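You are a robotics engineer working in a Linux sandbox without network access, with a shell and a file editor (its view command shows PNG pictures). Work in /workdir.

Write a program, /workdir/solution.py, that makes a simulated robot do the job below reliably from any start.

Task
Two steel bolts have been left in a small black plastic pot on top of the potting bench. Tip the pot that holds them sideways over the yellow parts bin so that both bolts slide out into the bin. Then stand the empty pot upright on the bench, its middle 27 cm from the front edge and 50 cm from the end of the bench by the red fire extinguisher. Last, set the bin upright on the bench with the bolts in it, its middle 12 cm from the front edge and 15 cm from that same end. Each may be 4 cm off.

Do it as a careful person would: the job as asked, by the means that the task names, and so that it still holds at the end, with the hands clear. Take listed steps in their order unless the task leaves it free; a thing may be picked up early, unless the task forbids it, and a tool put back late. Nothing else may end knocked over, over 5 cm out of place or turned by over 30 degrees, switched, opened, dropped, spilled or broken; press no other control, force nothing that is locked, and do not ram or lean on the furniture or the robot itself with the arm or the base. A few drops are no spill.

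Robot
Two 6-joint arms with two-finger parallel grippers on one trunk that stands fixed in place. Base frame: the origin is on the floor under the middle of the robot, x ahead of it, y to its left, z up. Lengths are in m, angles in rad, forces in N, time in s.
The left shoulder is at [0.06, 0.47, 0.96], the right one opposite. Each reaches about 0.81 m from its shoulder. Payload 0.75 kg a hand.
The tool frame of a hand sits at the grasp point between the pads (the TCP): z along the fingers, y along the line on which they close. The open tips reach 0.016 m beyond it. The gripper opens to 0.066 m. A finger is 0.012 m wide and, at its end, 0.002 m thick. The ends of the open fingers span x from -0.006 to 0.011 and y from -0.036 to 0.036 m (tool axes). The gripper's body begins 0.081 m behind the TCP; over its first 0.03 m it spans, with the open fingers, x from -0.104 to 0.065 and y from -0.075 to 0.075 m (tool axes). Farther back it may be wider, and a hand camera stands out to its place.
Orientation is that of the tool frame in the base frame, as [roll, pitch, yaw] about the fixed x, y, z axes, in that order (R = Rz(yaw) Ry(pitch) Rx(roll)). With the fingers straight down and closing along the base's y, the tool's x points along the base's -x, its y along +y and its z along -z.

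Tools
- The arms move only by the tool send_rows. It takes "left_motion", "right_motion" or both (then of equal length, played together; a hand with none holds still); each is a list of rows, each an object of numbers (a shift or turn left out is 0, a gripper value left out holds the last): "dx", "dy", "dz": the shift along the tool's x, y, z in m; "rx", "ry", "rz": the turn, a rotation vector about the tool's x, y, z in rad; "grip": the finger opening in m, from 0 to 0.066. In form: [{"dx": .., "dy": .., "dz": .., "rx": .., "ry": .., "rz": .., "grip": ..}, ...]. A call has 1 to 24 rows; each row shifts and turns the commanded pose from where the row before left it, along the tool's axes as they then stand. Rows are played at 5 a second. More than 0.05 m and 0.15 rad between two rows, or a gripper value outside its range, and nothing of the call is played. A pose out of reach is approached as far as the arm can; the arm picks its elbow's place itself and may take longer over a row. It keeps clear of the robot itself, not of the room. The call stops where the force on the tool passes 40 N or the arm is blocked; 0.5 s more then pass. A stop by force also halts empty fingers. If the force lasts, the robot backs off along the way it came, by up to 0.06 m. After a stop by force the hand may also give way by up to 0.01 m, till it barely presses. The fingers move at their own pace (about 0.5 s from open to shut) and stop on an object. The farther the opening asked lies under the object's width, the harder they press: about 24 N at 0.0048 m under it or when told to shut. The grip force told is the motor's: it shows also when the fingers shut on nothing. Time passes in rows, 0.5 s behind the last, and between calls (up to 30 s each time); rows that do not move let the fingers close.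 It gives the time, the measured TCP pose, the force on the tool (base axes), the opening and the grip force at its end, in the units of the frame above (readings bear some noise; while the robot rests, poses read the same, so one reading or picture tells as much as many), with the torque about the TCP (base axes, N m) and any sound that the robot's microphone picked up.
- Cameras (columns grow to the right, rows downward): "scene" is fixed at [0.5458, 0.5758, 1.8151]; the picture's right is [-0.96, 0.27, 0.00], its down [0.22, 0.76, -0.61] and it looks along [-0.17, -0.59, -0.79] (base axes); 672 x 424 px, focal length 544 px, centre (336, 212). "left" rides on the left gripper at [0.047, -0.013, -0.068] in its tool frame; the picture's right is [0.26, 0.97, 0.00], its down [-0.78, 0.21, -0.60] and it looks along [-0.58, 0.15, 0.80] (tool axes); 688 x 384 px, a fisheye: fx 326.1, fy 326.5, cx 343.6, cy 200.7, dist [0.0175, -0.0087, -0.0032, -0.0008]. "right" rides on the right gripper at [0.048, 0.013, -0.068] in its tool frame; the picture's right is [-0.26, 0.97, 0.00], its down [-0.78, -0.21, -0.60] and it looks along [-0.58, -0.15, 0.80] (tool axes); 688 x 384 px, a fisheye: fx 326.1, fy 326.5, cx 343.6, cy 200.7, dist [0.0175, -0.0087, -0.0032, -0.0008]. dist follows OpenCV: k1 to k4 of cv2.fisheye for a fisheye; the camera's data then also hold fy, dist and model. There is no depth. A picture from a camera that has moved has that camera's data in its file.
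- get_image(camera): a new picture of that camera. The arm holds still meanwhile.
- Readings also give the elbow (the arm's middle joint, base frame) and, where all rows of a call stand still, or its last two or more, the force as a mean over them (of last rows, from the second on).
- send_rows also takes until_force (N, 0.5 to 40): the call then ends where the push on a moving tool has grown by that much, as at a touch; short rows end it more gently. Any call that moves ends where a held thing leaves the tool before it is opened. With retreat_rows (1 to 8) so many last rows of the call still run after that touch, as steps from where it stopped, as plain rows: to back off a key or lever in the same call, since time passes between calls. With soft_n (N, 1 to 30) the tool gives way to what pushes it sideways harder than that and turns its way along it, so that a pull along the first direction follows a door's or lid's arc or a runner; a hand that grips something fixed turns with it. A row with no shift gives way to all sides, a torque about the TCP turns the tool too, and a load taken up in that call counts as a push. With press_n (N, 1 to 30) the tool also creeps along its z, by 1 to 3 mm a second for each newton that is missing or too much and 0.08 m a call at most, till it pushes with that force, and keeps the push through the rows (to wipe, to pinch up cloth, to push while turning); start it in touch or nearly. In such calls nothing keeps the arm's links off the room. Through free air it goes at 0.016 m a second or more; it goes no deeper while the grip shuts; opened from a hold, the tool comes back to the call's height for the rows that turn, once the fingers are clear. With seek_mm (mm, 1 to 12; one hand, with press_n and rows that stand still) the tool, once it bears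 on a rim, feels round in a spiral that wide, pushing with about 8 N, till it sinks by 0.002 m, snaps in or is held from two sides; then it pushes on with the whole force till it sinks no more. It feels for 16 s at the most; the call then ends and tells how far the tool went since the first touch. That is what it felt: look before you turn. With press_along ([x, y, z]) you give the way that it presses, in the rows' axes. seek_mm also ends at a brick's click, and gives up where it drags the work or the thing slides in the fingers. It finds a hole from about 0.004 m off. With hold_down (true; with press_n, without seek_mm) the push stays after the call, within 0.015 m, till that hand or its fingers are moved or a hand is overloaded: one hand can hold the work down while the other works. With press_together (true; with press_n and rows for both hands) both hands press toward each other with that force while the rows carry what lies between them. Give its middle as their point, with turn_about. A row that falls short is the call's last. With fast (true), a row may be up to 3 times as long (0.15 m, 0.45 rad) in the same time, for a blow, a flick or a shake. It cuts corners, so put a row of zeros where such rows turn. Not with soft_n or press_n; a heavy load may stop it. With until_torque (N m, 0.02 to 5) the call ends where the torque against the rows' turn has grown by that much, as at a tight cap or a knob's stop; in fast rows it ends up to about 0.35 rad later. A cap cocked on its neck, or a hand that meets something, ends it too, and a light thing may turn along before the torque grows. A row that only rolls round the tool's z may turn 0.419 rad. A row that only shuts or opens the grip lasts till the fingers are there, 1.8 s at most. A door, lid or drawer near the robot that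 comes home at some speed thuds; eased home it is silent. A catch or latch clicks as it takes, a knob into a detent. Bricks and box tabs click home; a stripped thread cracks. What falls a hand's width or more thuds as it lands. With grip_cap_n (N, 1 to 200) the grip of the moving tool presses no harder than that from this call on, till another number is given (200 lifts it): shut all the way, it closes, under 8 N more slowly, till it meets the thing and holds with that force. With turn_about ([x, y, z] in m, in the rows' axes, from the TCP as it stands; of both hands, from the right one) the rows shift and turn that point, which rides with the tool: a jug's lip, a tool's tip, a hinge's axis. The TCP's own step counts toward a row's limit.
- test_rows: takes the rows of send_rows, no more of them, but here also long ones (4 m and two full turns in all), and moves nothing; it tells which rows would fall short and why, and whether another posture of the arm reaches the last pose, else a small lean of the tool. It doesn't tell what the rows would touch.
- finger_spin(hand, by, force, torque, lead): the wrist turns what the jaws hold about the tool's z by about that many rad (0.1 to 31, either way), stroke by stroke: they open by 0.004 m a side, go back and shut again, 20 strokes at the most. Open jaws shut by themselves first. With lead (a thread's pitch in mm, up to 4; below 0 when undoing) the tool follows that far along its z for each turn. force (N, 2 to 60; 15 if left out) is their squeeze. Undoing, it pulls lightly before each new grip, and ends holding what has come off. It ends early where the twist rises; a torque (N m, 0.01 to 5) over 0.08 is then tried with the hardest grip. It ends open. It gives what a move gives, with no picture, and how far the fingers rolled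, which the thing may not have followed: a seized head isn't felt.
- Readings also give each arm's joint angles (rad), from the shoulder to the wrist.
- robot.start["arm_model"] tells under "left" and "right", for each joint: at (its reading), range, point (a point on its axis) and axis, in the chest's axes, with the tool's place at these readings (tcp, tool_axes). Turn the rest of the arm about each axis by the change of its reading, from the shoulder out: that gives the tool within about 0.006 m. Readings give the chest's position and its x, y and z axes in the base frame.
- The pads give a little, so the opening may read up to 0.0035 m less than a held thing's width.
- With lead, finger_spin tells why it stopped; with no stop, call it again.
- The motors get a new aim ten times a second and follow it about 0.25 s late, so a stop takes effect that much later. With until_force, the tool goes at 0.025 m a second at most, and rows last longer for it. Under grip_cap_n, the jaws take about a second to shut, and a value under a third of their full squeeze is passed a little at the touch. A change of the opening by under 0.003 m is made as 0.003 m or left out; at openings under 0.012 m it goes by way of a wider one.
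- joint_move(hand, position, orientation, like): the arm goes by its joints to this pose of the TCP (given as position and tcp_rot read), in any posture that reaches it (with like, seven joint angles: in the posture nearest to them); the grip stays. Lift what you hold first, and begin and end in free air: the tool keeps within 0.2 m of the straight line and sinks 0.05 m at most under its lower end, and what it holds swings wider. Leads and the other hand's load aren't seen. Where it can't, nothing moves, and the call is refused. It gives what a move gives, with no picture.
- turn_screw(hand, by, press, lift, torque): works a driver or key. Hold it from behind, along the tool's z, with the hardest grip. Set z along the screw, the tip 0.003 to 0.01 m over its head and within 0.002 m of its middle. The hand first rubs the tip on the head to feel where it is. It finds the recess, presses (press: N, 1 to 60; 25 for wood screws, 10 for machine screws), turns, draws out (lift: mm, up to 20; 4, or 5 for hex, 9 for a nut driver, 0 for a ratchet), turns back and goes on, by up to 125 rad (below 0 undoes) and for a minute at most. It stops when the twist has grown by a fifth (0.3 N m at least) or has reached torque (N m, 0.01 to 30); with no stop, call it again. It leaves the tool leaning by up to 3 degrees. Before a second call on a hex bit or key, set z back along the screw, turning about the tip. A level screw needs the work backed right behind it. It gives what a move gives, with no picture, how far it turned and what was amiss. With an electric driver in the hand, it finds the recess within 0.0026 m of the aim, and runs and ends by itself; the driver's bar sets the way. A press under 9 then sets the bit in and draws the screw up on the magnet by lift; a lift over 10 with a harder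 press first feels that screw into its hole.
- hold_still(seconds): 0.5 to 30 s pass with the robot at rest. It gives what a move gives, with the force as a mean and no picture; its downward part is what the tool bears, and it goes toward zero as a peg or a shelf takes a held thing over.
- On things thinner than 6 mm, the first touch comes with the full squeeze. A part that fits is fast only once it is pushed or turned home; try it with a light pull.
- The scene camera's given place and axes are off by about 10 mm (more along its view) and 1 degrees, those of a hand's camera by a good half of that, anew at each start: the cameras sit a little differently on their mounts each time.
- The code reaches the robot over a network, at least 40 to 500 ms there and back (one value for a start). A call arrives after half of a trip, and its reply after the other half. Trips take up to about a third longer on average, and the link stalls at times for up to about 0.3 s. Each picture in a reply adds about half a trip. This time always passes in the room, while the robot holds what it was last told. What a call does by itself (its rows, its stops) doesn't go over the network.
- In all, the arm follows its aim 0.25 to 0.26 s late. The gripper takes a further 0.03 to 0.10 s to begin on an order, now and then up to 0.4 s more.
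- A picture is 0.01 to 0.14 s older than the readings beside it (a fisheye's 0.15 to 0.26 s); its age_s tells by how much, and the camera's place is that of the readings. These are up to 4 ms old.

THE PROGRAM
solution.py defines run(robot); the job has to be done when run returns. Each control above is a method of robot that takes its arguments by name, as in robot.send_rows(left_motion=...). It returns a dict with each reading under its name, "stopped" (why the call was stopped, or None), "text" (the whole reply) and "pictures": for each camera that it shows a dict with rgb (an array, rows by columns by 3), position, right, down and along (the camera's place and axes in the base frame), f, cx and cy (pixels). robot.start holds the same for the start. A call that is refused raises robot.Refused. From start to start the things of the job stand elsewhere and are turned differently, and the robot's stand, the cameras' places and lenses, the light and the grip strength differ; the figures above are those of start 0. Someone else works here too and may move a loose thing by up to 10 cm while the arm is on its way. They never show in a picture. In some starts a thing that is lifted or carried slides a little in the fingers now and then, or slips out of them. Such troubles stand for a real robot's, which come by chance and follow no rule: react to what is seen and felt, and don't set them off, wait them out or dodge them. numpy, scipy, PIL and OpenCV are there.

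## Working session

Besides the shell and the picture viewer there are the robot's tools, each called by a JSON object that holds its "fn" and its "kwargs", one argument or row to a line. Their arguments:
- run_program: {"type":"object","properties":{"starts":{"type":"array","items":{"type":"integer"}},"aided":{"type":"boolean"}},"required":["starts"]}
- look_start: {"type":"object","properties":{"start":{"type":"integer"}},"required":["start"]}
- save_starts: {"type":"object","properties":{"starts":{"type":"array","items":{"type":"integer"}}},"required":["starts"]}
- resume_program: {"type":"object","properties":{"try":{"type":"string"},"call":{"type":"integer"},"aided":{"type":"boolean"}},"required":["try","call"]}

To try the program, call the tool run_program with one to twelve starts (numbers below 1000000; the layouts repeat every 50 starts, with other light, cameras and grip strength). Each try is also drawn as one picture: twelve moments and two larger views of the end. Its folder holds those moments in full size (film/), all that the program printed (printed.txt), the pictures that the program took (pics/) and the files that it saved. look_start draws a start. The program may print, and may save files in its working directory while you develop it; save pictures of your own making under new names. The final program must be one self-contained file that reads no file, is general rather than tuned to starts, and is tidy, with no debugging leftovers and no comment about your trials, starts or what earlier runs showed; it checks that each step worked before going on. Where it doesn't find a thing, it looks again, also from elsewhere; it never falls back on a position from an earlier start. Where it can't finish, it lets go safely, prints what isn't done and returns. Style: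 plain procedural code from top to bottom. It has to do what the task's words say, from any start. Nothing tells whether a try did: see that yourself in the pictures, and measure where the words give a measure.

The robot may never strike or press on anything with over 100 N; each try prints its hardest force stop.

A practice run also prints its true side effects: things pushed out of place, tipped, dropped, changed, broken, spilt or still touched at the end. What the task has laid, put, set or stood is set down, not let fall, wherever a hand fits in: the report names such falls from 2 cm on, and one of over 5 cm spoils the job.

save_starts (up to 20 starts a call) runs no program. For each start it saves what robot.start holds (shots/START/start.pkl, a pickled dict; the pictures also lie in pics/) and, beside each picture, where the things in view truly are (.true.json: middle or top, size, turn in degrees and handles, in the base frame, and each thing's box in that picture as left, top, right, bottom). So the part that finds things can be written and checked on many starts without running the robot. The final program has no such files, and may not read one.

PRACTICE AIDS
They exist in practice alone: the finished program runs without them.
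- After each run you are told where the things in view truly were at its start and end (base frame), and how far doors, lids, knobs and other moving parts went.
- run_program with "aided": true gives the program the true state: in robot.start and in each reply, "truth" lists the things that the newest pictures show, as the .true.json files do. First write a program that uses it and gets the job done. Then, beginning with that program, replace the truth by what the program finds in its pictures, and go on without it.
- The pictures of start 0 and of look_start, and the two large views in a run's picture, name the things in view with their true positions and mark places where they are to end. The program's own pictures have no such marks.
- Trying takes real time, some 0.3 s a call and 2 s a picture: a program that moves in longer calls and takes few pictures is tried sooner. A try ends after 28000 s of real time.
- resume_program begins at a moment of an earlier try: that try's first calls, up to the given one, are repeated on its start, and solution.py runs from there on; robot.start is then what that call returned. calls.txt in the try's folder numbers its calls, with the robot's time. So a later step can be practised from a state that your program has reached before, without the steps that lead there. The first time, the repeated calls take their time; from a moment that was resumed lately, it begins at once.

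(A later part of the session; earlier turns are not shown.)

View /tmp/r.png

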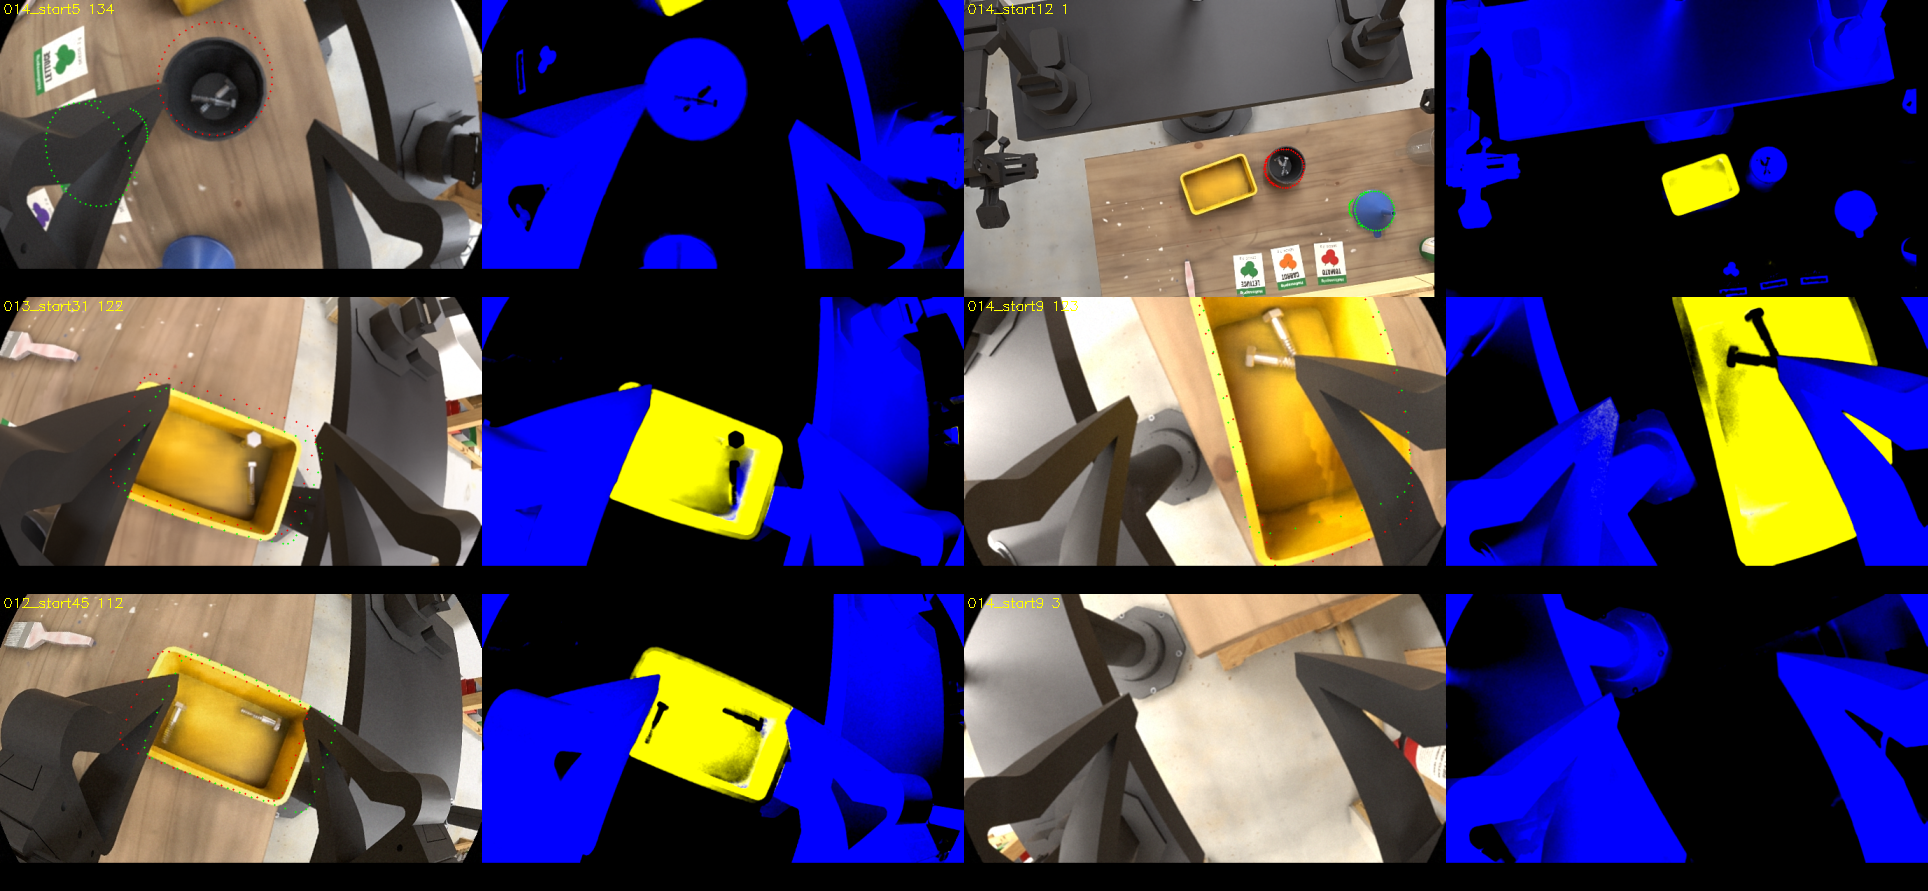

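```bash
cd /workdir/dev; wc -l p*.py; cat p0_head.py
```

```text
  298 p0_head.py
  233 p1_see.py
  170 p2_plan.py
  329 p3_main.py
 1030 total
"""Tip two bolts out of a pot into a parts bin, then stand pot and bin at their places on the bench."""
import itertools

import cv2
import numpy as np
from scipy.optimize import least_squares
from scipy.spatial.transform import Rotation

TIP = "tip both bolts from the pot into the bin"
STAND = "stand the pot at its place"
SET = "set the bin at its place"

# Places, measured from the bench's front edge and from its end by the fire extinguisher.
POT_PLACE = np.array([0.27, 0.50])
BIN_PLACE = np.array([0.12, 0.15])

# The bench, the length of it that is left free for the job, and its colour in a balanced picture.
BENCH_HEIGHT = 0.88
SLAB_THICKNESS = 0.035
FREE_LENGTH = 0.74
WOOD = np.array([160.0, 133.0, 104.0])

# The parts of the base frame's floor plan that are searched for the things and for the bench's corner.
SEARCH_AREA = ((0.25, -0.42), (0.75, 0.55))
CORNER_AREA = ((0.17, -0.53), (0.47, -0.17))

# Outlines are rounded rectangles: half of the straight width, half of the straight length, corner radius.
# Those under the rim come with their depths. The pinch is how far under the rim the wall is gripped.
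POT = {"name": "pot", "height": 0.093, "rim": (0.0, 0.0, 0.050), "taper": 0.10, "pinch": 0.007,
       "body": (((0.0, 0.0, 0.0485), 0.025), ((0.0, 0.0, 0.032), 0.093))}
BIN = {"name": "bin", "height": 0.075, "rim": (0.043, 0.078, 0.0125), "taper": 0.0, "pinch": 0.018,
       "body": (((0.043, 0.078, 0.012), 0.035), ((0.043, 0.078, 0.0115), 0.075))}
BOLT_AREA = 390  # square millimetres, seen from above

# The outline of an open fingertip as its hand's camera sees it, in tool axes.
FINGERTIP = np.array([[0.0110, 0.0384, 0.001], [0.0075, 0.033, 0.016], [-0.0022, 0.033, 0.016], [-0.0049, 0.033, 0.001]])

HANDS = ("left", "right")
OPEN = 0.066
HOVER = 0.12
CARRY_HEIGHT = 0.105
BIN_LIFT = 0.025
POUR_LEAD = 0.022
POUR_CLEARANCE = 0.03
UP = np.array([0.0, 0.0, 1.0])


class Setback(Exception):
    """A step went wrong and has to be begun again."""


class Unfinished(Exception):
    """The job can't be carried on."""


# ---------------------------------------------------------------- geometry

def turn(axis, angle):
    """Rotation matrices about the x, y or z axis."""
    angle = np.asarray(angle, float)
    i, j = {"x": (1, 2), "y": (2, 0), "z": (0, 1)}[axis]
    matrix = np.zeros(angle.shape + (3, 3))
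    matrix[..., 3 - i - j, 3 - i - j] = 1.0
    matrix[..., i, i] = matrix[..., j, j] = np.cos(angle)
    matrix[..., j, i] = np.sin(angle)
    matrix[..., i, j] = -np.sin(angle)
    return matrix


def pose(rotation, position):
    rotation, position = np.asarray(rotation, float), np.asarray(position, float)
    frame = np.zeros(np.broadcast_shapes(rotation.shape[:-2], position.shape[:-1]) + (4, 4))
    frame[..., :3, :3] = rotation
    frame[..., :3, 3] = position
    frame[..., 3, 3] = 1.0
    return frame


def shifted(frame, offset):
    return pose(frame[..., :3, :3], frame[..., :3, 3] + offset)


def raised(frame, height):
    return shifted(frame, np.multiply.outer(height, UP))


def carried(frame, points):
    """Points given in a frame, or in each of many frames, in base coordinates."""
    return points @ np.swapaxes(frame[..., :3, :3], -1, -2) + frame[..., None, :3, 3]


def bearing(vector):
    return np.arctan2(vector[..., 1], vector[..., 0])


def level(angle):
    """Horizontal unit vectors with these bearings."""
    return np.stack([np.cos(angle), np.sin(angle), np.zeros_like(angle)], -1)


def wrapped(angle):
    return (angle + np.pi) % (2 * np.pi) - np.pi


def outline(size, height):
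    """Points round a rounded rectangle, and the outward normal at each."""
    half_width, half_length, radius = size
    normals = level(np.arange(12 if half_length else 48) * np.pi / (6 if half_length else 24))
    points = np.sign(normals.round(6)) * [half_width, half_length, 0.0] + radius * normals
    if half_length:
        for index, count in ((0, 6), (3, 3), (6, 6), (9, 3)):
            along = np.cross(UP, normals[index]) * [half_width, half_length, 0.0]
            steps = np.delete(np.linspace(-1, 1, 2 * count + 1), count)
            points = np.vstack([points, points[index] + np.outer(steps, along)])
            normals = np.vstack([normals, np.tile(normals[index], (len(steps), 1))])
    return points + height * UP, normals


def body_points(shape):
    """Points on a thing, in its own frame, whose origin is the middle of its rim."""
    return np.vstack([outline(size, -depth)[0][::2] for size, depth in ((shape["rim"], 0.0),) + shape["body"]])


def finger_points(opening):
    return np.array([[0.002, side * (opening / 2 + thickness), z] for side in (1, -1)
                     for thickness, z in ((0.002, 0.016), (0.013, -0.01), (0.026, -0.04), (0.04, -0.07))])


def palm_points():
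    """Points on the gripper's rails, its two camera housings and the wrist."""
    boxes = (((-0.025, 0.025), (-0.075, -0.04, 0.04, 0.075), (-0.081, -0.105)),
             ((-0.108, -0.08, -0.05), (-0.023, 0.023), (-0.081, -0.125)),
             ((0.065,), (-0.023, 0.023), (-0.06, -0.085)),
             ((-0.035, 0.035), (-0.035, 0.035), (-0.16, -0.23)))
    return np.array([point for box in boxes for point in itertools.product(*box)])


def side_distance(shape, frame, points):
    """How far points lie outside a standing thing's rim, seen from above."""
    half_width, half_length, radius = shape["rim"]
    beyond = np.abs((points - frame[:3, 3]) @ frame[:3, :2]) - [half_width, half_length]
    return np.linalg.norm(np.maximum(beyond, 0), axis=-1) + np.minimum(beyond.max(-1), 0) - radius


def gap(shape, frame, points):
    """The least distance between points and a standing thing, taken as solid."""
    return np.maximum(side_distance(shape, frame, points), points[..., 2] - frame[2, 3]).min()


def standing(shape, place, yaw):
    return pose(turn("z", yaw), [place[0], place[1], BENCH_HEIGHT + shape["height"]])


# ---------------------------------------------------------------- the arms

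def arm_geometry(start, hand):
    """Link lengths and joint limits of an arm, whose last three axes meet in one point."""
    model = start["arm_model"][hand]
    points, angles = np.array(model["point"]), model["at"]
    sense = np.sign(model["axis"][0][2])
    upper = points[3] - points[1]
    return {"shoulder": points[1] + start["chest position"], "sense": sense,
            "upper": np.linalg.norm(upper),
            "crook": np.arctan2(upper @ level(sense * angles[0]), upper[2]) - angles[1],
            "fore": np.linalg.norm(points[5] - points[3]),
            "palm": np.linalg.norm(model["tcp"] - points[5]),
            "limits": np.delete(model["range"], 2, axis=0)}


def forward(arm, joints):
    """Tool poses for joint angles."""
    q = np.moveaxis(joints, -1, 0)
    swing = turn("z", arm["sense"] * q[0])
    upper = swing @ turn("y", q[1] + arm["crook"])
    fore = swing @ turn("y", q[1] + q[2])
    tool = fore @ turn("z", arm["sense"] * q[3]) @ turn("y", q[4]) @ turn("z", arm["sense"] * q[5])
    return pose(tool, arm["shoulder"] + arm["upper"] * upper[..., 2] + arm["fore"] * fore[..., 2]
                + arm["palm"] * tool[..., 2])


def inverse(arm, frames):
    """Joint angles for tool poses, with the elbow up and the wrist unflipped, and the reach left over."""
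    a, b = arm["upper"], arm["fore"]
    wrist = frames[..., :3, 3] - arm["palm"] * frames[..., :3, 2] - arm["shoulder"]
    span = np.linalg.norm(wrist, axis=-1)
    line = np.arccos(wrist[..., 2] / span)
    upper = line - np.arccos(np.clip((a * a + span * span - b * b) / (2 * a * span), -1, 1)) - arm["crook"]
    fore = line + np.arccos(np.clip((b * b + span * span - a * a) / (2 * b * span), -1, 1))
    rest = np.swapaxes(turn("z", bearing(wrist)) @ turn("y", fore), -1, -2) @ frames[..., :3, :3]
    joints = [arm["sense"] * bearing(wrist), upper, fore - upper,
              arm["sense"] * np.arctan2(rest[..., 1, 2], rest[..., 0, 2]),
              np.arccos(np.clip(rest[..., 2, 2], -1, 1)),
              arm["sense"] * np.arctan2(rest[..., 2, 1], -rest[..., 2, 0])]
    return np.stack(joints, -1), a + b - span


def ease(arm, path):
    """How well an arm can follow poses: its distance (rad) from joint ends, a straight wrist and full stretch."""
    joints, spare = inverse(arm, path)
    joints = np.unwrap(joints, axis=0)
    ends = np.minimum(joints - arm["limits"][:, 0], arm["limits"][:, 1] - joints).min()
    return min(ends, joints[:, 4].min() - 0.15, 15 * spare.min())


def joint_path(arm, begin, end, count=40):
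    """Tool poses on the way between two poses when all joints turn evenly."""
    return forward(arm, np.linspace(inverse(arm, begin)[0], inverse(arm, end)[0], count))


def reach_bearing(arm, frame):
    return bearing(frame[:3, 3] - arm["shoulder"])


# ---------------------------------------------------------------- moving

def measured(job, hand):
    reading = job["reading"]
    return pose(Rotation.from_euler("xyz", reading[hand + "_tcp_rot"]).as_matrix(), reading[hand + "_position"])


def resampled(path, stride, twist):
    """Evenly paced poses along a path, at most a stride (m) and a twist (rad) apart."""
    turns = Rotation.from_matrix(np.swapaxes(path[:-1, :3, :3], 1, 2) @ path[1:, :3, :3])
    shifts = np.diff(path[:, :3, 3], axis=0)
    rows = np.maximum(np.linalg.norm(shifts, axis=1) / stride, turns.magnitude() / twist) + 1e-6
    marks = np.concatenate([[0.0], np.cumsum(rows)])
    at = np.interp(np.linspace(0, marks[-1], int(np.ceil(marks[-1])) + 1), marks, np.arange(len(path)))
    index = np.minimum(at.astype(int), len(path) - 2)
    part = (at - index)[:, None]
    return pose(path[index, :3, :3] @ Rotation.from_rotvec(part * turns.as_rotvec()[index]).as_matrix(),
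                path[index, :3, 3] + part * shifts[index])


def follow(job, hand, path, stride=0.04, twist=0.13, grip=None):
    """Lead the commanded pose along a path."""
    path = resampled(np.concatenate([job["aim"][hand][None], np.reshape(path, (-1, 4, 4))]), stride, twist)
    steps = np.linalg.inv(path[:-1]) @ path[1:]
    values = np.hstack([steps[:, :3, 3], Rotation.from_matrix(steps[:, :3, :3]).as_rotvec()])
    rows = [dict(zip(("dx", "dy", "dz", "rx", "ry", "rz"), row)) for row in values.tolist()]
    if grip is not None:
        rows[0]["grip"] = grip
    for first in range(0, len(rows), 24):
        job["reading"] = job["robot"].send_rows(**{hand + "_motion": rows[first:first + 24]})
        if job["reading"]["stopped"]:
            job["aim"][hand] = measured(job, hand)
            raise Setback(job["reading"]["stopped"])
    job["aim"][hand] = path[-1]
    if job["load"] and job["load"]["hand"] == hand and not pinching(job, hand):
        raise Setback(f"the {job['load']['shape']['name']} has slipped from the fingers")


def pinching(job, hand):
    return 0.001 < job["reading"][hand + "_gripper_width"] < 0.025


def set_grip(job, hand, opening):
    follow(job, hand, job["aim"][hand], grip=opening)


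def rise(job, hand, height, **options):
    """Draw the hand straight up to a height above the bench, unless it is there already."""
    lack = BENCH_HEIGHT + height - job["aim"][hand][2, 3]
    if lack > 0.001:
        follow(job, hand, raised(job["aim"][hand], lack), **options)


def travel(job, hand, target):
    """Take the open hand to a pose above the things, without dipping on the way."""
    rise(job, hand, 0.17)
    path = joint_path(job["arms"][hand], job["aim"][hand], target)
    path[:, 2, 3] = np.maximum(path[:, 2, 3], min(path[0, 2, 3], target[2, 3]))
    follow(job, hand, path[1:], grip=OPEN)


def park(job, hands):
    """Take hands to their resting poses in front of the shoulders, out of the cameras' and each other's way."""
    for hand in hands:
        home = pose(turn("y", np.pi), job["arms"][hand]["shoulder"] + [0.24, 0.0, 0.2])
        if np.abs(job["aim"][hand] - home).max() > 0.03:
            travel(job, hand, home)


def call_up(job, hand, target):
    park(job, [other for other in HANDS if other != hand])
    travel(job, hand, target)


def home_in(job, hand, target, tolerance, rounds=2):
    """Make up for the arm's sag and friction by aiming past the target. Gives the aim's offset from the target."""
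    for _ in range(rounds):
        miss = target[:3, 3] - measured(job, hand)[:3, 3]
        aim = shifted(job["aim"][hand], miss)
        if np.linalg.norm(miss) < tolerance or np.linalg.norm(aim[:3, 3] - target[:3, 3]) > 0.05:
            break
        follow(job, hand, aim, stride=0.01)
    return job["aim"][hand][:3, 3] - target[:3, 3]
```

```bash
cd /workdir/dev; cat p1_see.py
```

```text
# ---------------------------------------------------------------- seeing

def project(picture, points):
    """Pixel columns and rows of points in a picture."""
    rays = points - picture["position"]
    x, y, z = (rays @ picture[axis] for axis in ("right", "down", "along"))
    if picture.get("model") == "fisheye":
        aside = np.maximum(np.hypot(x, y), 1e-9)
        angle = np.minimum(np.arctan2(aside, z), 1.5)
        scale = angle * (1 + sum(k * angle ** (2 * n + 2) for n, k in enumerate(picture["dist"]))) / aside
    else:
        scale = 1 / np.maximum(z, 1e-6)
    return picture["cx"] + picture["f"] * scale * x, picture["cy"] + picture.get("fy", picture["f"]) * scale * y


def sample(picture, layer, points):
    """Values of an image layer at points; not a number where a point is out of view."""
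    columns, rows = project(picture, points)
    height, width = layer.shape[:2]
    seen = (columns > 1) & (columns < width - 2) & (rows > 1) & (rows < height - 2)
    if picture.get("model") == "fisheye":
        seen &= np.hypot(columns - picture["cx"], rows - picture["cy"]) < 1.04 * picture["f"]
    flat = [np.float32(np.where(seen, axis, 0)).reshape(-1, axis.shape[-1]) for axis in (columns, rows)]
    values = np.concatenate([cv2.remap(layer, flat[0][i:i + 30000], flat[1][i:i + 30000], cv2.INTER_LINEAR)
                             for i in range(0, len(flat[0]), 30000)]).reshape(seen.shape + layer.shape[2:])
    values[~seen] = np.nan
    return values


def ramp(values, low, high):
    return np.float32(np.clip((values - low) / (high - low), 0, 1))


def bench_colour(picture, rgb):
    """The colour of the bare bench top in a picture: the commonest of the warm, lit colours there, yellow aside."""
    x, y = np.meshgrid(np.arange(0.3, 0.7, 0.008), np.arange(-0.35, 0.5, 0.008))
    top = sample(picture, rgb, np.stack([x, y, np.full_like(x, BENCH_HEIGHT)], -1)).reshape(-1, 3)
    top = top[(top[:, 0] > top[:, 2] + 3) & (top[:, 2] > 0.45 * top[:, 1])]
    if len(top) < 20:
        return WOOD
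    top = top[top[:, 0] > 0.6 * np.percentile(top[:, 0], 80)]
    warmth = 1 - top[:, 2] / top[:, 0]
    return np.median(top[warmth > np.percentile(warmth, 65) - 0.07], axis=0)


def colour_layers(picture):
    """The picture, balanced by the bench's colour, and how much each pixel looks like the pot and like the bin."""
    rgb = cv2.GaussianBlur(np.float32(picture["rgb"]), (0, 0), 0.7)
    rgb = np.float32(rgb * WOOD / bench_colour(picture, rgb))
    red, green, blue = np.moveaxis(rgb, -1, 0)
    return {"rgb": rgb, "pot": ramp(red + 0.5 * (red - blue), 128, 64),
            "bin": ramp((np.minimum(red, green) - blue) / (np.maximum(red, green) + 12), 0.30, 0.47)}


def camera_pose(picture):
    return pose(np.stack([picture[axis] for axis in ("right", "down", "along")], 1), picture["position"])


def mounting_error(picture):
    """How clearly the open fingertips show, and how far they say the camera sits from its given place (tool axes)."""
    tool = picture["tool"]
    light = np.log(cv2.GaussianBlur(np.float32(picture["rgb"]).max(axis=-1), (0, 0), 1.0) + 10)
    edge = np.vstack([np.linspace(a, b, 6, endpoint=False) for a, b in zip(FINGERTIP, FINGERTIP[1:])])
    rings = [np.vstack([edge + step, (edge + step) * [1, -1, 1]]) for step in np.outer([1, -1], [0.001, -0.001, 0])]
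    shifts = np.array(list(itertools.product(np.linspace(-0.016, 0.016, 33), repeat=3)))
    outside, inside = (sample(picture, light, carried(tool, ring) - (shifts @ tool[:3, :3].T)[:, None])
                       for ring in rings)
    scores = np.nan_to_num(np.clip(outside - inside, -0.6, 0.6)).mean(-1)
    return scores.max(), shifts[scores >= scores.max() - 0.018].mean(0)


def snap(job, camera):
    """A new picture with its colour layers. A hand's camera is placed by the clearest sight of its fingertips."""
    picture = dict(job["robot"].get_image(camera=camera)["pictures"][camera])
    if camera in HANDS:
        picture["tool"] = camera_pose(picture) @ np.linalg.inv(job["lens"][camera])
        if job["mount"][camera][0] < 0.55 and job["reading"][camera + "_gripper_width"] > OPEN - 0.002:
            job["mount"][camera] = max(job["mount"][camera], mounting_error(picture), key=lambda error: error[0])
        picture["position"] = picture["position"] + picture["tool"][:3, :3] @ job["mount"][camera][1]
    picture.update(colour_layers(picture))
    return picture


def silhouette(shape, frames, eye):
    """A thing's outline as seen from an eye, laid into the plane of its rim: points and normals in its frame."""
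    points, normals = outline(shape["rim"], 0.0)
    eye = (eye - frames[..., :3, 3])[..., None, :] @ frames[..., :3, :3]
    for size, depth in shape["body"]:
        ring = eye + (outline(size, -depth)[0] - eye) * eye[..., 2:] / (eye[..., 2:] + depth)
        points = np.where(((ring - points) * normals).sum(-1, keepdims=True) > 0, ring, points)
    return points, normals


def match(picture, shape, frames, margin=0.005):
    """How well a thing fits the picture in each of these poses, from -1 to 1."""
    points, normals = silhouette(shape, frames, picture["position"])
    inside, outside, core = (sample(picture, picture[shape["name"]], carried(frames, ring))
                             for ring in (points - margin * normals, points + margin * normals, 0.6 * points))
    belied = 1 - np.stack([inside, core])
    if shape is BIN:
        belied = belied * (1 - np.stack([sample(picture, picture["pot"], carried(frames, ring))
                                         for ring in (points - margin * normals, 0.6 * points)]))
    return np.nan_to_num(inside * (1 - outside)).mean(-1) - np.nan_to_num(belied).mean(-1).mean(0)


def edge_points(picture, shape, frame, reach):
    """The thing's edges in the picture within reach of its outline: their indices and their places."""
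    points, normals = silhouette(shape, frame, picture["position"])
    steps = np.linspace(-1.5 * reach, 1.5 * reach, 37)
    lines = points[:, None] + steps[:, None] * normals[:, None]
    profile = sample(picture, picture[shape["name"]], carried(frame, lines.reshape(-1, 3)).reshape(lines.shape))
    sums = np.cumsum(np.pad(profile, ((0, 0), (1, 0))), axis=1)
    inner, outer = (sums[:, 6:31] - sums[:, :25]) / 6, (sums[:, 13:] - sums[:, 7:32]) / 6
    drop = np.nan_to_num(inner - outer)
    best = np.argmax(drop * (1 - 0.3 * np.abs(steps[6:31]) / reach), axis=1)
    places = points + steps[6 + best, None] * normals
    good = drop[np.arange(len(best)), best] > 0.4
    if shape is BIN:
        good &= np.nan_to_num(sample(picture, picture["pot"], carried(frame, places + 0.003 * normals))) < 0.7
    return np.flatnonzero(good), carried(frame, places[good])


def varied(frame, change):
    """A pose shifted by change[:3] and turned by change[3:], both in its own axes."""
    return frame @ pose(Rotation.from_rotvec(change[3:]).as_matrix(), change[:3])


def edge_misfit(shape, frame, eye, index, places):
    points, normals = silhouette(shape, frame, eye)
    local = (np.vstack([eye, places]) - frame[:3, 3]) @ frame[:3, :3]
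    rays = local[1:] - local[0]
    hits = local[0] - rays * local[0, 2] / np.minimum(rays[:, 2:], -1e-6)
    return ((hits - points[index]) * normals[index]).sum(1)


def fit(picture, shape, guess, leeway, reaches=(0.012, 0.008, 0.005, 0.005)):
    """Fit a thing's pose to its edges, within a leeway of shifts and turns. Also gives the share of edge found."""
    eye = picture["position"]
    noise = max(0.0006, 0.0012 * np.linalg.norm(guess[:3, 3] - eye))
    change = np.zeros(6)
    for reach in reaches:
        index, places = edge_points(picture, shape, varied(guess, change * leeway), reach)
        if len(index) < 8:
            return guess, 0.0

        def misfit(trial):
            errors = edge_misfit(shape, varied(guess, trial * leeway), eye, index, places) / noise
            return np.concatenate([np.sign(errors) * np.sqrt(2 * np.log1p(errors ** 2 / 2)), trial])

        change = least_squares(misfit, change, diff_step=1e-3, max_nfev=20).x
    frame = varied(guess, change * leeway)
    agreeing = np.abs(edge_misfit(shape, frame, eye, index, places)) < 2.5 * noise
    return frame, agreeing.sum() / len(outline(shape["rim"], 0.0)[0])


def refine(picture, shape, guess):
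    """An upright thing's pose fitted to the picture from a guess, and how well it agrees, up to 1."""
    height, lean = (0.008, 0.04) if picture.get("model") == "fisheye" else (0.0, 0.0)
    frame, share = fit(picture, shape, guess, np.array([0.02, 0.02, height, lean, lean, 0.0 if shape is POT else 0.2]))
    return frame, min(share, 0.1 + match(picture, shape, frame))


def detect(picture, shape, low, high, drop=0.0):
    """Search between two corners for an upright thing on the bench, which may seem to lie lower by a drop."""
    step = 0.006 if shape is POT else 0.009
    x, y = np.meshgrid(np.arange(low[0], high[0], step), np.arange(low[1], high[1], step))
    middles = np.stack([x, y, np.full_like(x, BENCH_HEIGHT + shape["height"] - drop)], -1).reshape(-1, 3)
    rim = outline(shape["rim"], 0.0)[0]
    filled = np.nan_to_num(sample(picture, picture[shape["name"]], middles[:, None] + 0.45 * rim[::4])).mean(1)
    middles = middles[filled > (0.6 if shape is POT else 0.2)]
    if not len(middles):
        return None, 0.0
    yaws = np.radians([0] if shape is POT else np.arange(0, 180, 7.5))
    frames = pose(turn("z", yaws)[:, None], middles).reshape(-1, 4, 4)
    return refine(picture, shape, frames[np.argmax(match(picture, shape, frames))])


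def find_again(picture, shape, old):
    """A thing's pose at or near where it was last seen, and how well it agrees with the picture."""
    drop = BENCH_HEIGHT + shape["height"] - old[2, 3]
    return max(refine(picture, shape, old), detect(picture, shape, old[:2, 3] - 0.05, old[:2, 3] + 0.05, drop),
               key=lambda result: result[1])


def find_corner(picture, low, high):
    """Search between two places for the bench's front right corner. Gives it, and the share of its edges seen."""
    tint = np.diff(np.log((picture["rgb"] + 8) / (WOOD + 8)), axis=-1)
    top = ramp(np.linalg.norm(tint, axis=-1), 0.2, 0.08) * (1 - picture["pot"])
    x, y = np.meshgrid(np.arange(low[0], high[0], 0.004), np.arange(low[1], high[1], 0.004))
    corners = np.stack([x, y, np.full_like(x, BENCH_HEIGHT)], -1).reshape(-1, 3)
    frames = pose(turn("z", np.radians(np.arange(-6, 7, 2)))[:, None], corners).reshape(-1, 4, 4)
    scores = []
    for axis, across in enumerate(np.eye(3)[:2]):
        edge = carried(frames, np.outer(np.linspace(0.012, 0.13, 12), np.eye(3)[1 - axis]))
        # From outside, the boundary that shows is the lower edge of the slab.
        edge[..., 2] -= SLAB_THICKNESS * (picture["position"][axis] < edge[..., axis])
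        inside, outside = (sample(picture, top, edge + side * 0.005 * across) for side in (1, -1))
        scores.append(np.nan_to_num(inside * (1 - outside)).mean(-1))
    scores = np.sqrt(np.maximum(scores[0] * scores[1], 0))
    places = frames[:, :2, 3]
    best = (scores >= 0.9 * scores.max()) & (np.linalg.norm(places - places[np.argmax(scores)], axis=1) < 0.015)
    return places[best].mean(0), scores.max()


def find_held_pot(picture, hold):
    """Where the pot sits in the fingers, which it may have swung or slid in. Gives the hold and the share seen."""
    expected, grip = picture["tool"] @ np.linalg.inv(hold), hold[:3, 3]
    guesses = []
    for swing, rock, slide in itertools.product(np.radians([-20, -10, 0, 10, 20]), np.radians([-12, 0, 12]),
                                                (0.006, 0.0, -0.006, -0.012)):
        rotation = turn("y", swing) @ turn("x", rock)
        guesses.append(expected @ pose(rotation, grip - rotation @ (grip - slide * UP)))
    best = np.argsort(-match(picture, POT, np.array(guesses)))[:5]
    leeway = np.array([0.004, 0.006, 0.006, 0.1, 0.1, 0.0])
    fits = [fit(picture, POT, guess, leeway) for guess in [expected] + [guesses[index] for index in best]]
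    frame, share = max(fits, key=lambda result: result[1] - 0.25 * np.linalg.norm((result[0] - expected)[:3, 2]))
    return np.linalg.inv(frame) @ picture["tool"], share


def count_bolts(picture, shape, frame):
    """How many bolts, two at most, show from above as pale shapes on the floor of the pot or the bin."""
    x, y = np.meshgrid(np.arange(-0.07, 0.07, 0.001), np.arange(-0.105, 0.105, 0.001))
    floor = carried(frame, np.stack([x, y, np.full_like(x, 0.012 - shape["height"])], -1))
    eye = picture["position"]
    mouth = eye + (floor - eye) * (eye[2] - frame[2, 3]) / (eye[2] - floor[..., 2:])
    inside = side_distance(shape, frame, mouth) < -0.008
    if shape is BIN:
        inside &= sample(picture, cv2.dilate(picture["pot"], np.ones((7, 7))), floor) < 0.3
    blue = np.nan_to_num(sample(picture, picture["rgb"][..., 2].copy(), floor))
    pale = cv2.morphologyEx(blue, cv2.MORPH_TOPHAT, np.ones((19, 19), np.uint8)) > 0.2 * WOOD.mean()
    steel = cv2.morphologyEx(np.uint8(pale & inside), cv2.MORPH_CLOSE, np.ones((5, 5), np.uint8))
    areas = cv2.connectedComponentsWithStats(steel)[2][1:, cv2.CC_STAT_AREA]
    return min(2, int((areas > 0.25 * BOLT_AREA).sum() + (areas > 1.5 * BOLT_AREA).sum()))
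```

```bash
cd /workdir/dev; cat p2_plan.py
```

```text
# ---------------------------------------------------------------- planning

def pinch(shape, outward, along, slant, slide=0.0):
    """The tool's pose, in a thing's frame, for pinching the wall that faces outward.

    The fingers lean by the slant within the wall's plane and point along (+1 or -1) that wall.
    """
    half_width, half_length, radius = shape["rim"]
    normal = level(outward)
    tangent = along * np.cross(UP, normal)
    wall_up = np.cos(shape["taper"]) * UP + np.sin(shape["taper"]) * normal
    z = np.sin(slant) * tangent - np.cos(slant) * wall_up
    x = np.cos(slant) * tangent + np.sin(slant) * wall_up
    distance = np.abs(normal) @ [half_width, half_length, 0.0] + radius - 0.002
    return pose(np.stack([x, np.cross(z, x), z], 1), distance * normal + slide * tangent - shape["pinch"] * wall_up)


def room(job, path, opening, things, load=None):
    """The least distance of the hand and its load, along a path, from things and from the far part of the bench."""
    points = np.vstack([finger_points(opening), palm_points()] + ([] if load is None else [load]))
    points = carried(path, points).reshape(-1, 3)
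    far = np.maximum(job["corner"][1] + FREE_LENGTH - points[:, 1], points[:, 2] - BENCH_HEIGHT - 0.15).min()
    return min([far + 0.02] + [gap(shape, job[shape["name"]], points) for shape in things])


def merit(arm_ease, clearance):
    """One figure for a plan, below zero where it can't be carried out safely."""
    return min(arm_ease - 0.08, 12 * (clearance - 0.008), 0.3)


def station_merit(job, hand, shape, frame, hold, lift):
    """The merit of pinching, or letting go of, a thing that stands in this pose."""
    other = BIN if shape is POT else POT
    column = raised(frame @ hold, np.linspace(0, lift, 4))
    palm = carried(column[0], palm_points())
    clearance = min(room(job, column, OPEN, [other]), gap(shape, frame, palm) + 0.01,
                    palm[:, 2].min() - BENCH_HEIGHT)
    return merit(ease(job["arms"][hand], column), clearance)


def lift_needed(job, path, hold):
    """How far each of these tool poses has to be raised for hand and pot to pass just above the bin and the bench."""
    points = carried(path, np.vstack([carried(np.linalg.inv(hold), body_points(POT)), palm_points()]))
    aside = np.maximum(side_distance(BIN, job["bin"], points) - 0.025, 0)
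    floor = np.maximum(job["bin"][2, 3] - 1.5 * aside, BENCH_HEIGHT)
    return (floor - points[..., 2]).max(axis=1) + POUR_CLEARANCE


def pot_transit(job, hold, begin, end):
    """Tool poses that carry the pot between two poses clear of the bin, or None if it would tip on the way."""
    path = joint_path(job["arms"]["left"], begin, end)
    upright = (path @ np.linalg.inv(hold))[:, 2, 2]
    if upright.min() < min(upright[0], upright[-1], 0.8) - 0.1:
        return None
    return raised(path, np.maximum(lift_needed(job, path, hold), 0))


def pot_stations(job, place, hold, begin=None):
    """Poses of the pot at a place, turned for various headings of the hand, with their merits, best first.

    With a tool pose to begin from, they have to be reached from it with the pot in hand.
    """
    outward = bearing(place - job["arms"]["left"]["shoulder"][:2])
    options = []
    for offset in np.radians([-50, -40, -30, -20, 20, 30, 40, 50]):
        frame = standing(POT, place, outward + offset - bearing(hold[:3, 2]))
        value = station_merit(job, "left", POT, frame, hold, CARRY_HEIGHT) - 0.05 * abs(offset)
        if begin is not None and pot_transit(job, hold, begin, raised(frame @ hold, CARRY_HEIGHT)) is None:
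            value = -1.0
        options.append((value, frame))
    return sorted(options, key=lambda option: -option[0])


def tipping_path(job, hold, lip_bearing, offset, slide, tilts):
    """Tool poses that tip the held pot over the bin, the bearings in which it pours, and its lip's heights.

    The hand keeps its heading, the lip stays just short of the spot where the bolts are to land, and
    everything passes a little above the bin's rim.
    """
    landing = job["bin"][:3, 3] + slide * job["bin"][:3, 1]
    tipped = turn("y", tilts) @ turn("z", -lip_bearing)
    heading = bearing(landing - job["arms"]["left"]["shoulder"]) + offset
    flow = heading - bearing(tipped @ hold[:3, 2])
    tipped = turn("z", flow) @ tipped
    path = pose(tipped, landing - POUR_LEAD * level(flow) - tipped @ (POT["rim"][2] * level(lip_bearing))) @ hold
    lift = lift_needed(job, path, hold)
    return raised(path, lift), flow, lift


def plan_tipping(job, hold, begin, last_tilt):
    """The best way from a lifted pose over the bin and through the tipping: merit, approach, tipping path."""
    tilts = np.linspace(np.radians(65), last_tilt, 9)
    sliding = np.argmin(np.abs(tilts - np.radians(103)))
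    along = np.sign(hold[1, 2])
    options = []
    for lip, offset, slide in itertools.product(np.radians([145, 160, 175, 190]),
                                                np.radians([-45, -35, -25, 25, 35, 45]), (0.0, -0.025, 0.025)):
        path, flow, lift = tipping_path(job, hold, along * lip, offset, slide, tilts)
        value = merit(ease(job["arms"]["left"], path), 1.0)
        lengthwise = abs(level(flow[sliding]) @ job["bin"][:3, 1])
        options.append((value + 0.1 * lengthwise - 3 * abs(slide) - 4 * lift[sliding], value, path))
    for _, value, path in sorted(options, key=lambda option: -option[0]):
        approach = pot_transit(job, hold, begin, path[0]) if value > 0 else None
        if approach is not None:
            return value, approach, path
    return -1.0, None, None


def plan_pot_move(job, place, last_tilt):
    """The best hold for lifting the pot, tipping it if a tilt is given, and standing it at a place.

    Gives the merit, the hold and the pose of the pot that goes with it.
    """
    best = (0.0, None, None)
    for along in (-1, 1):
        hold = pinch(POT, 0.0, along, np.radians(45))
        for value, frame in pot_stations(job, job["pot"][:2, 3], hold):
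            tool = raised(frame @ hold, CARRY_HEIGHT)
            if value > best[0] and last_tilt:
                tipping, _, path = plan_tipping(job, hold, tool, last_tilt)
                value, tool = min(value, tipping), path[0] if tipping > 0 else tool
            if value > best[0]:
                value = min(value, pot_stations(job, place, hold, tool)[0][0])
            if value > best[0]:
                best = (value, hold, frame)
    return best


def plan_bin_move(job, hand, place):
    """The best hold on the bin for carrying it to a place: merit, hold, the bin's pose there."""
    arm = job["arms"][hand]
    best = (0.0, None, None)
    for wall, along, slant, slide in itertools.product(range(4), (1, -1), np.radians([-15, 0, 15, 25, 35, 45]),
                                                       (0.0, -0.02)):
        hold = pinch(BIN, wall * np.pi / 2, along, slant, slide)
        take = station_merit(job, hand, BIN, job["bin"], hold, 0.06)
        cost = 0.08 * (wall % 2) + 2 * abs(slide) + 0.03 * abs(slant - 0.4)
        if take * (1 - cost / 0.3) <= best[0]:
            continue
        load = carried(np.linalg.inv(hold), body_points(BIN))
        for spin in np.radians([0, -15, 15, -30, 30, -50, 50, -70, 70]):
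            frame = standing(BIN, place, bearing(job["bin"][:3, 0]) + spin)
            path = slide_path(job["bin"], frame, BIN_LIFT) @ hold
            value = min(take, station_merit(job, hand, BIN, frame, hold, 0.06),
                        merit(ease(arm, path), room(job, path, 0.0, [POT], load) + 0.015))
            value *= 1 - (cost + 0.03 * abs(spin)) / 0.3
            if value > best[0]:
                best = (value, hold, frame)
    return best


def slide_path(begin, end, height):
    """Poses of an upright thing on a straight, level way between two poses."""
    part = np.linspace(0, 1, 9)
    spin = wrapped(bearing(end[:3, 0]) - bearing(begin[:3, 0]))
    return raised(pose(turn("z", part * spin) @ begin[:3, :3],
                       begin[:3, 3] + part[:, None] * (end[:3, 3] - begin[:3, 3])), height)


def pot_room(job, place):
    """The gap between the bin and the pot if it stood at a place."""
    return side_distance(BIN, job["bin"], np.append(place, 0.0)) - POT["rim"][2]


def outlook(job, place, last_tilt):
    """The merit of the rest of the job with the bin standing where it does."""
    later = plan_bin_move(dict(job, pot=standing(POT, place, 0.0)), "right", job["corner"] + BIN_PLACE)[0]
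    return min(plan_pot_move(job, place, last_tilt)[0], later + 0.05, 5 * pot_room(job, place))
```

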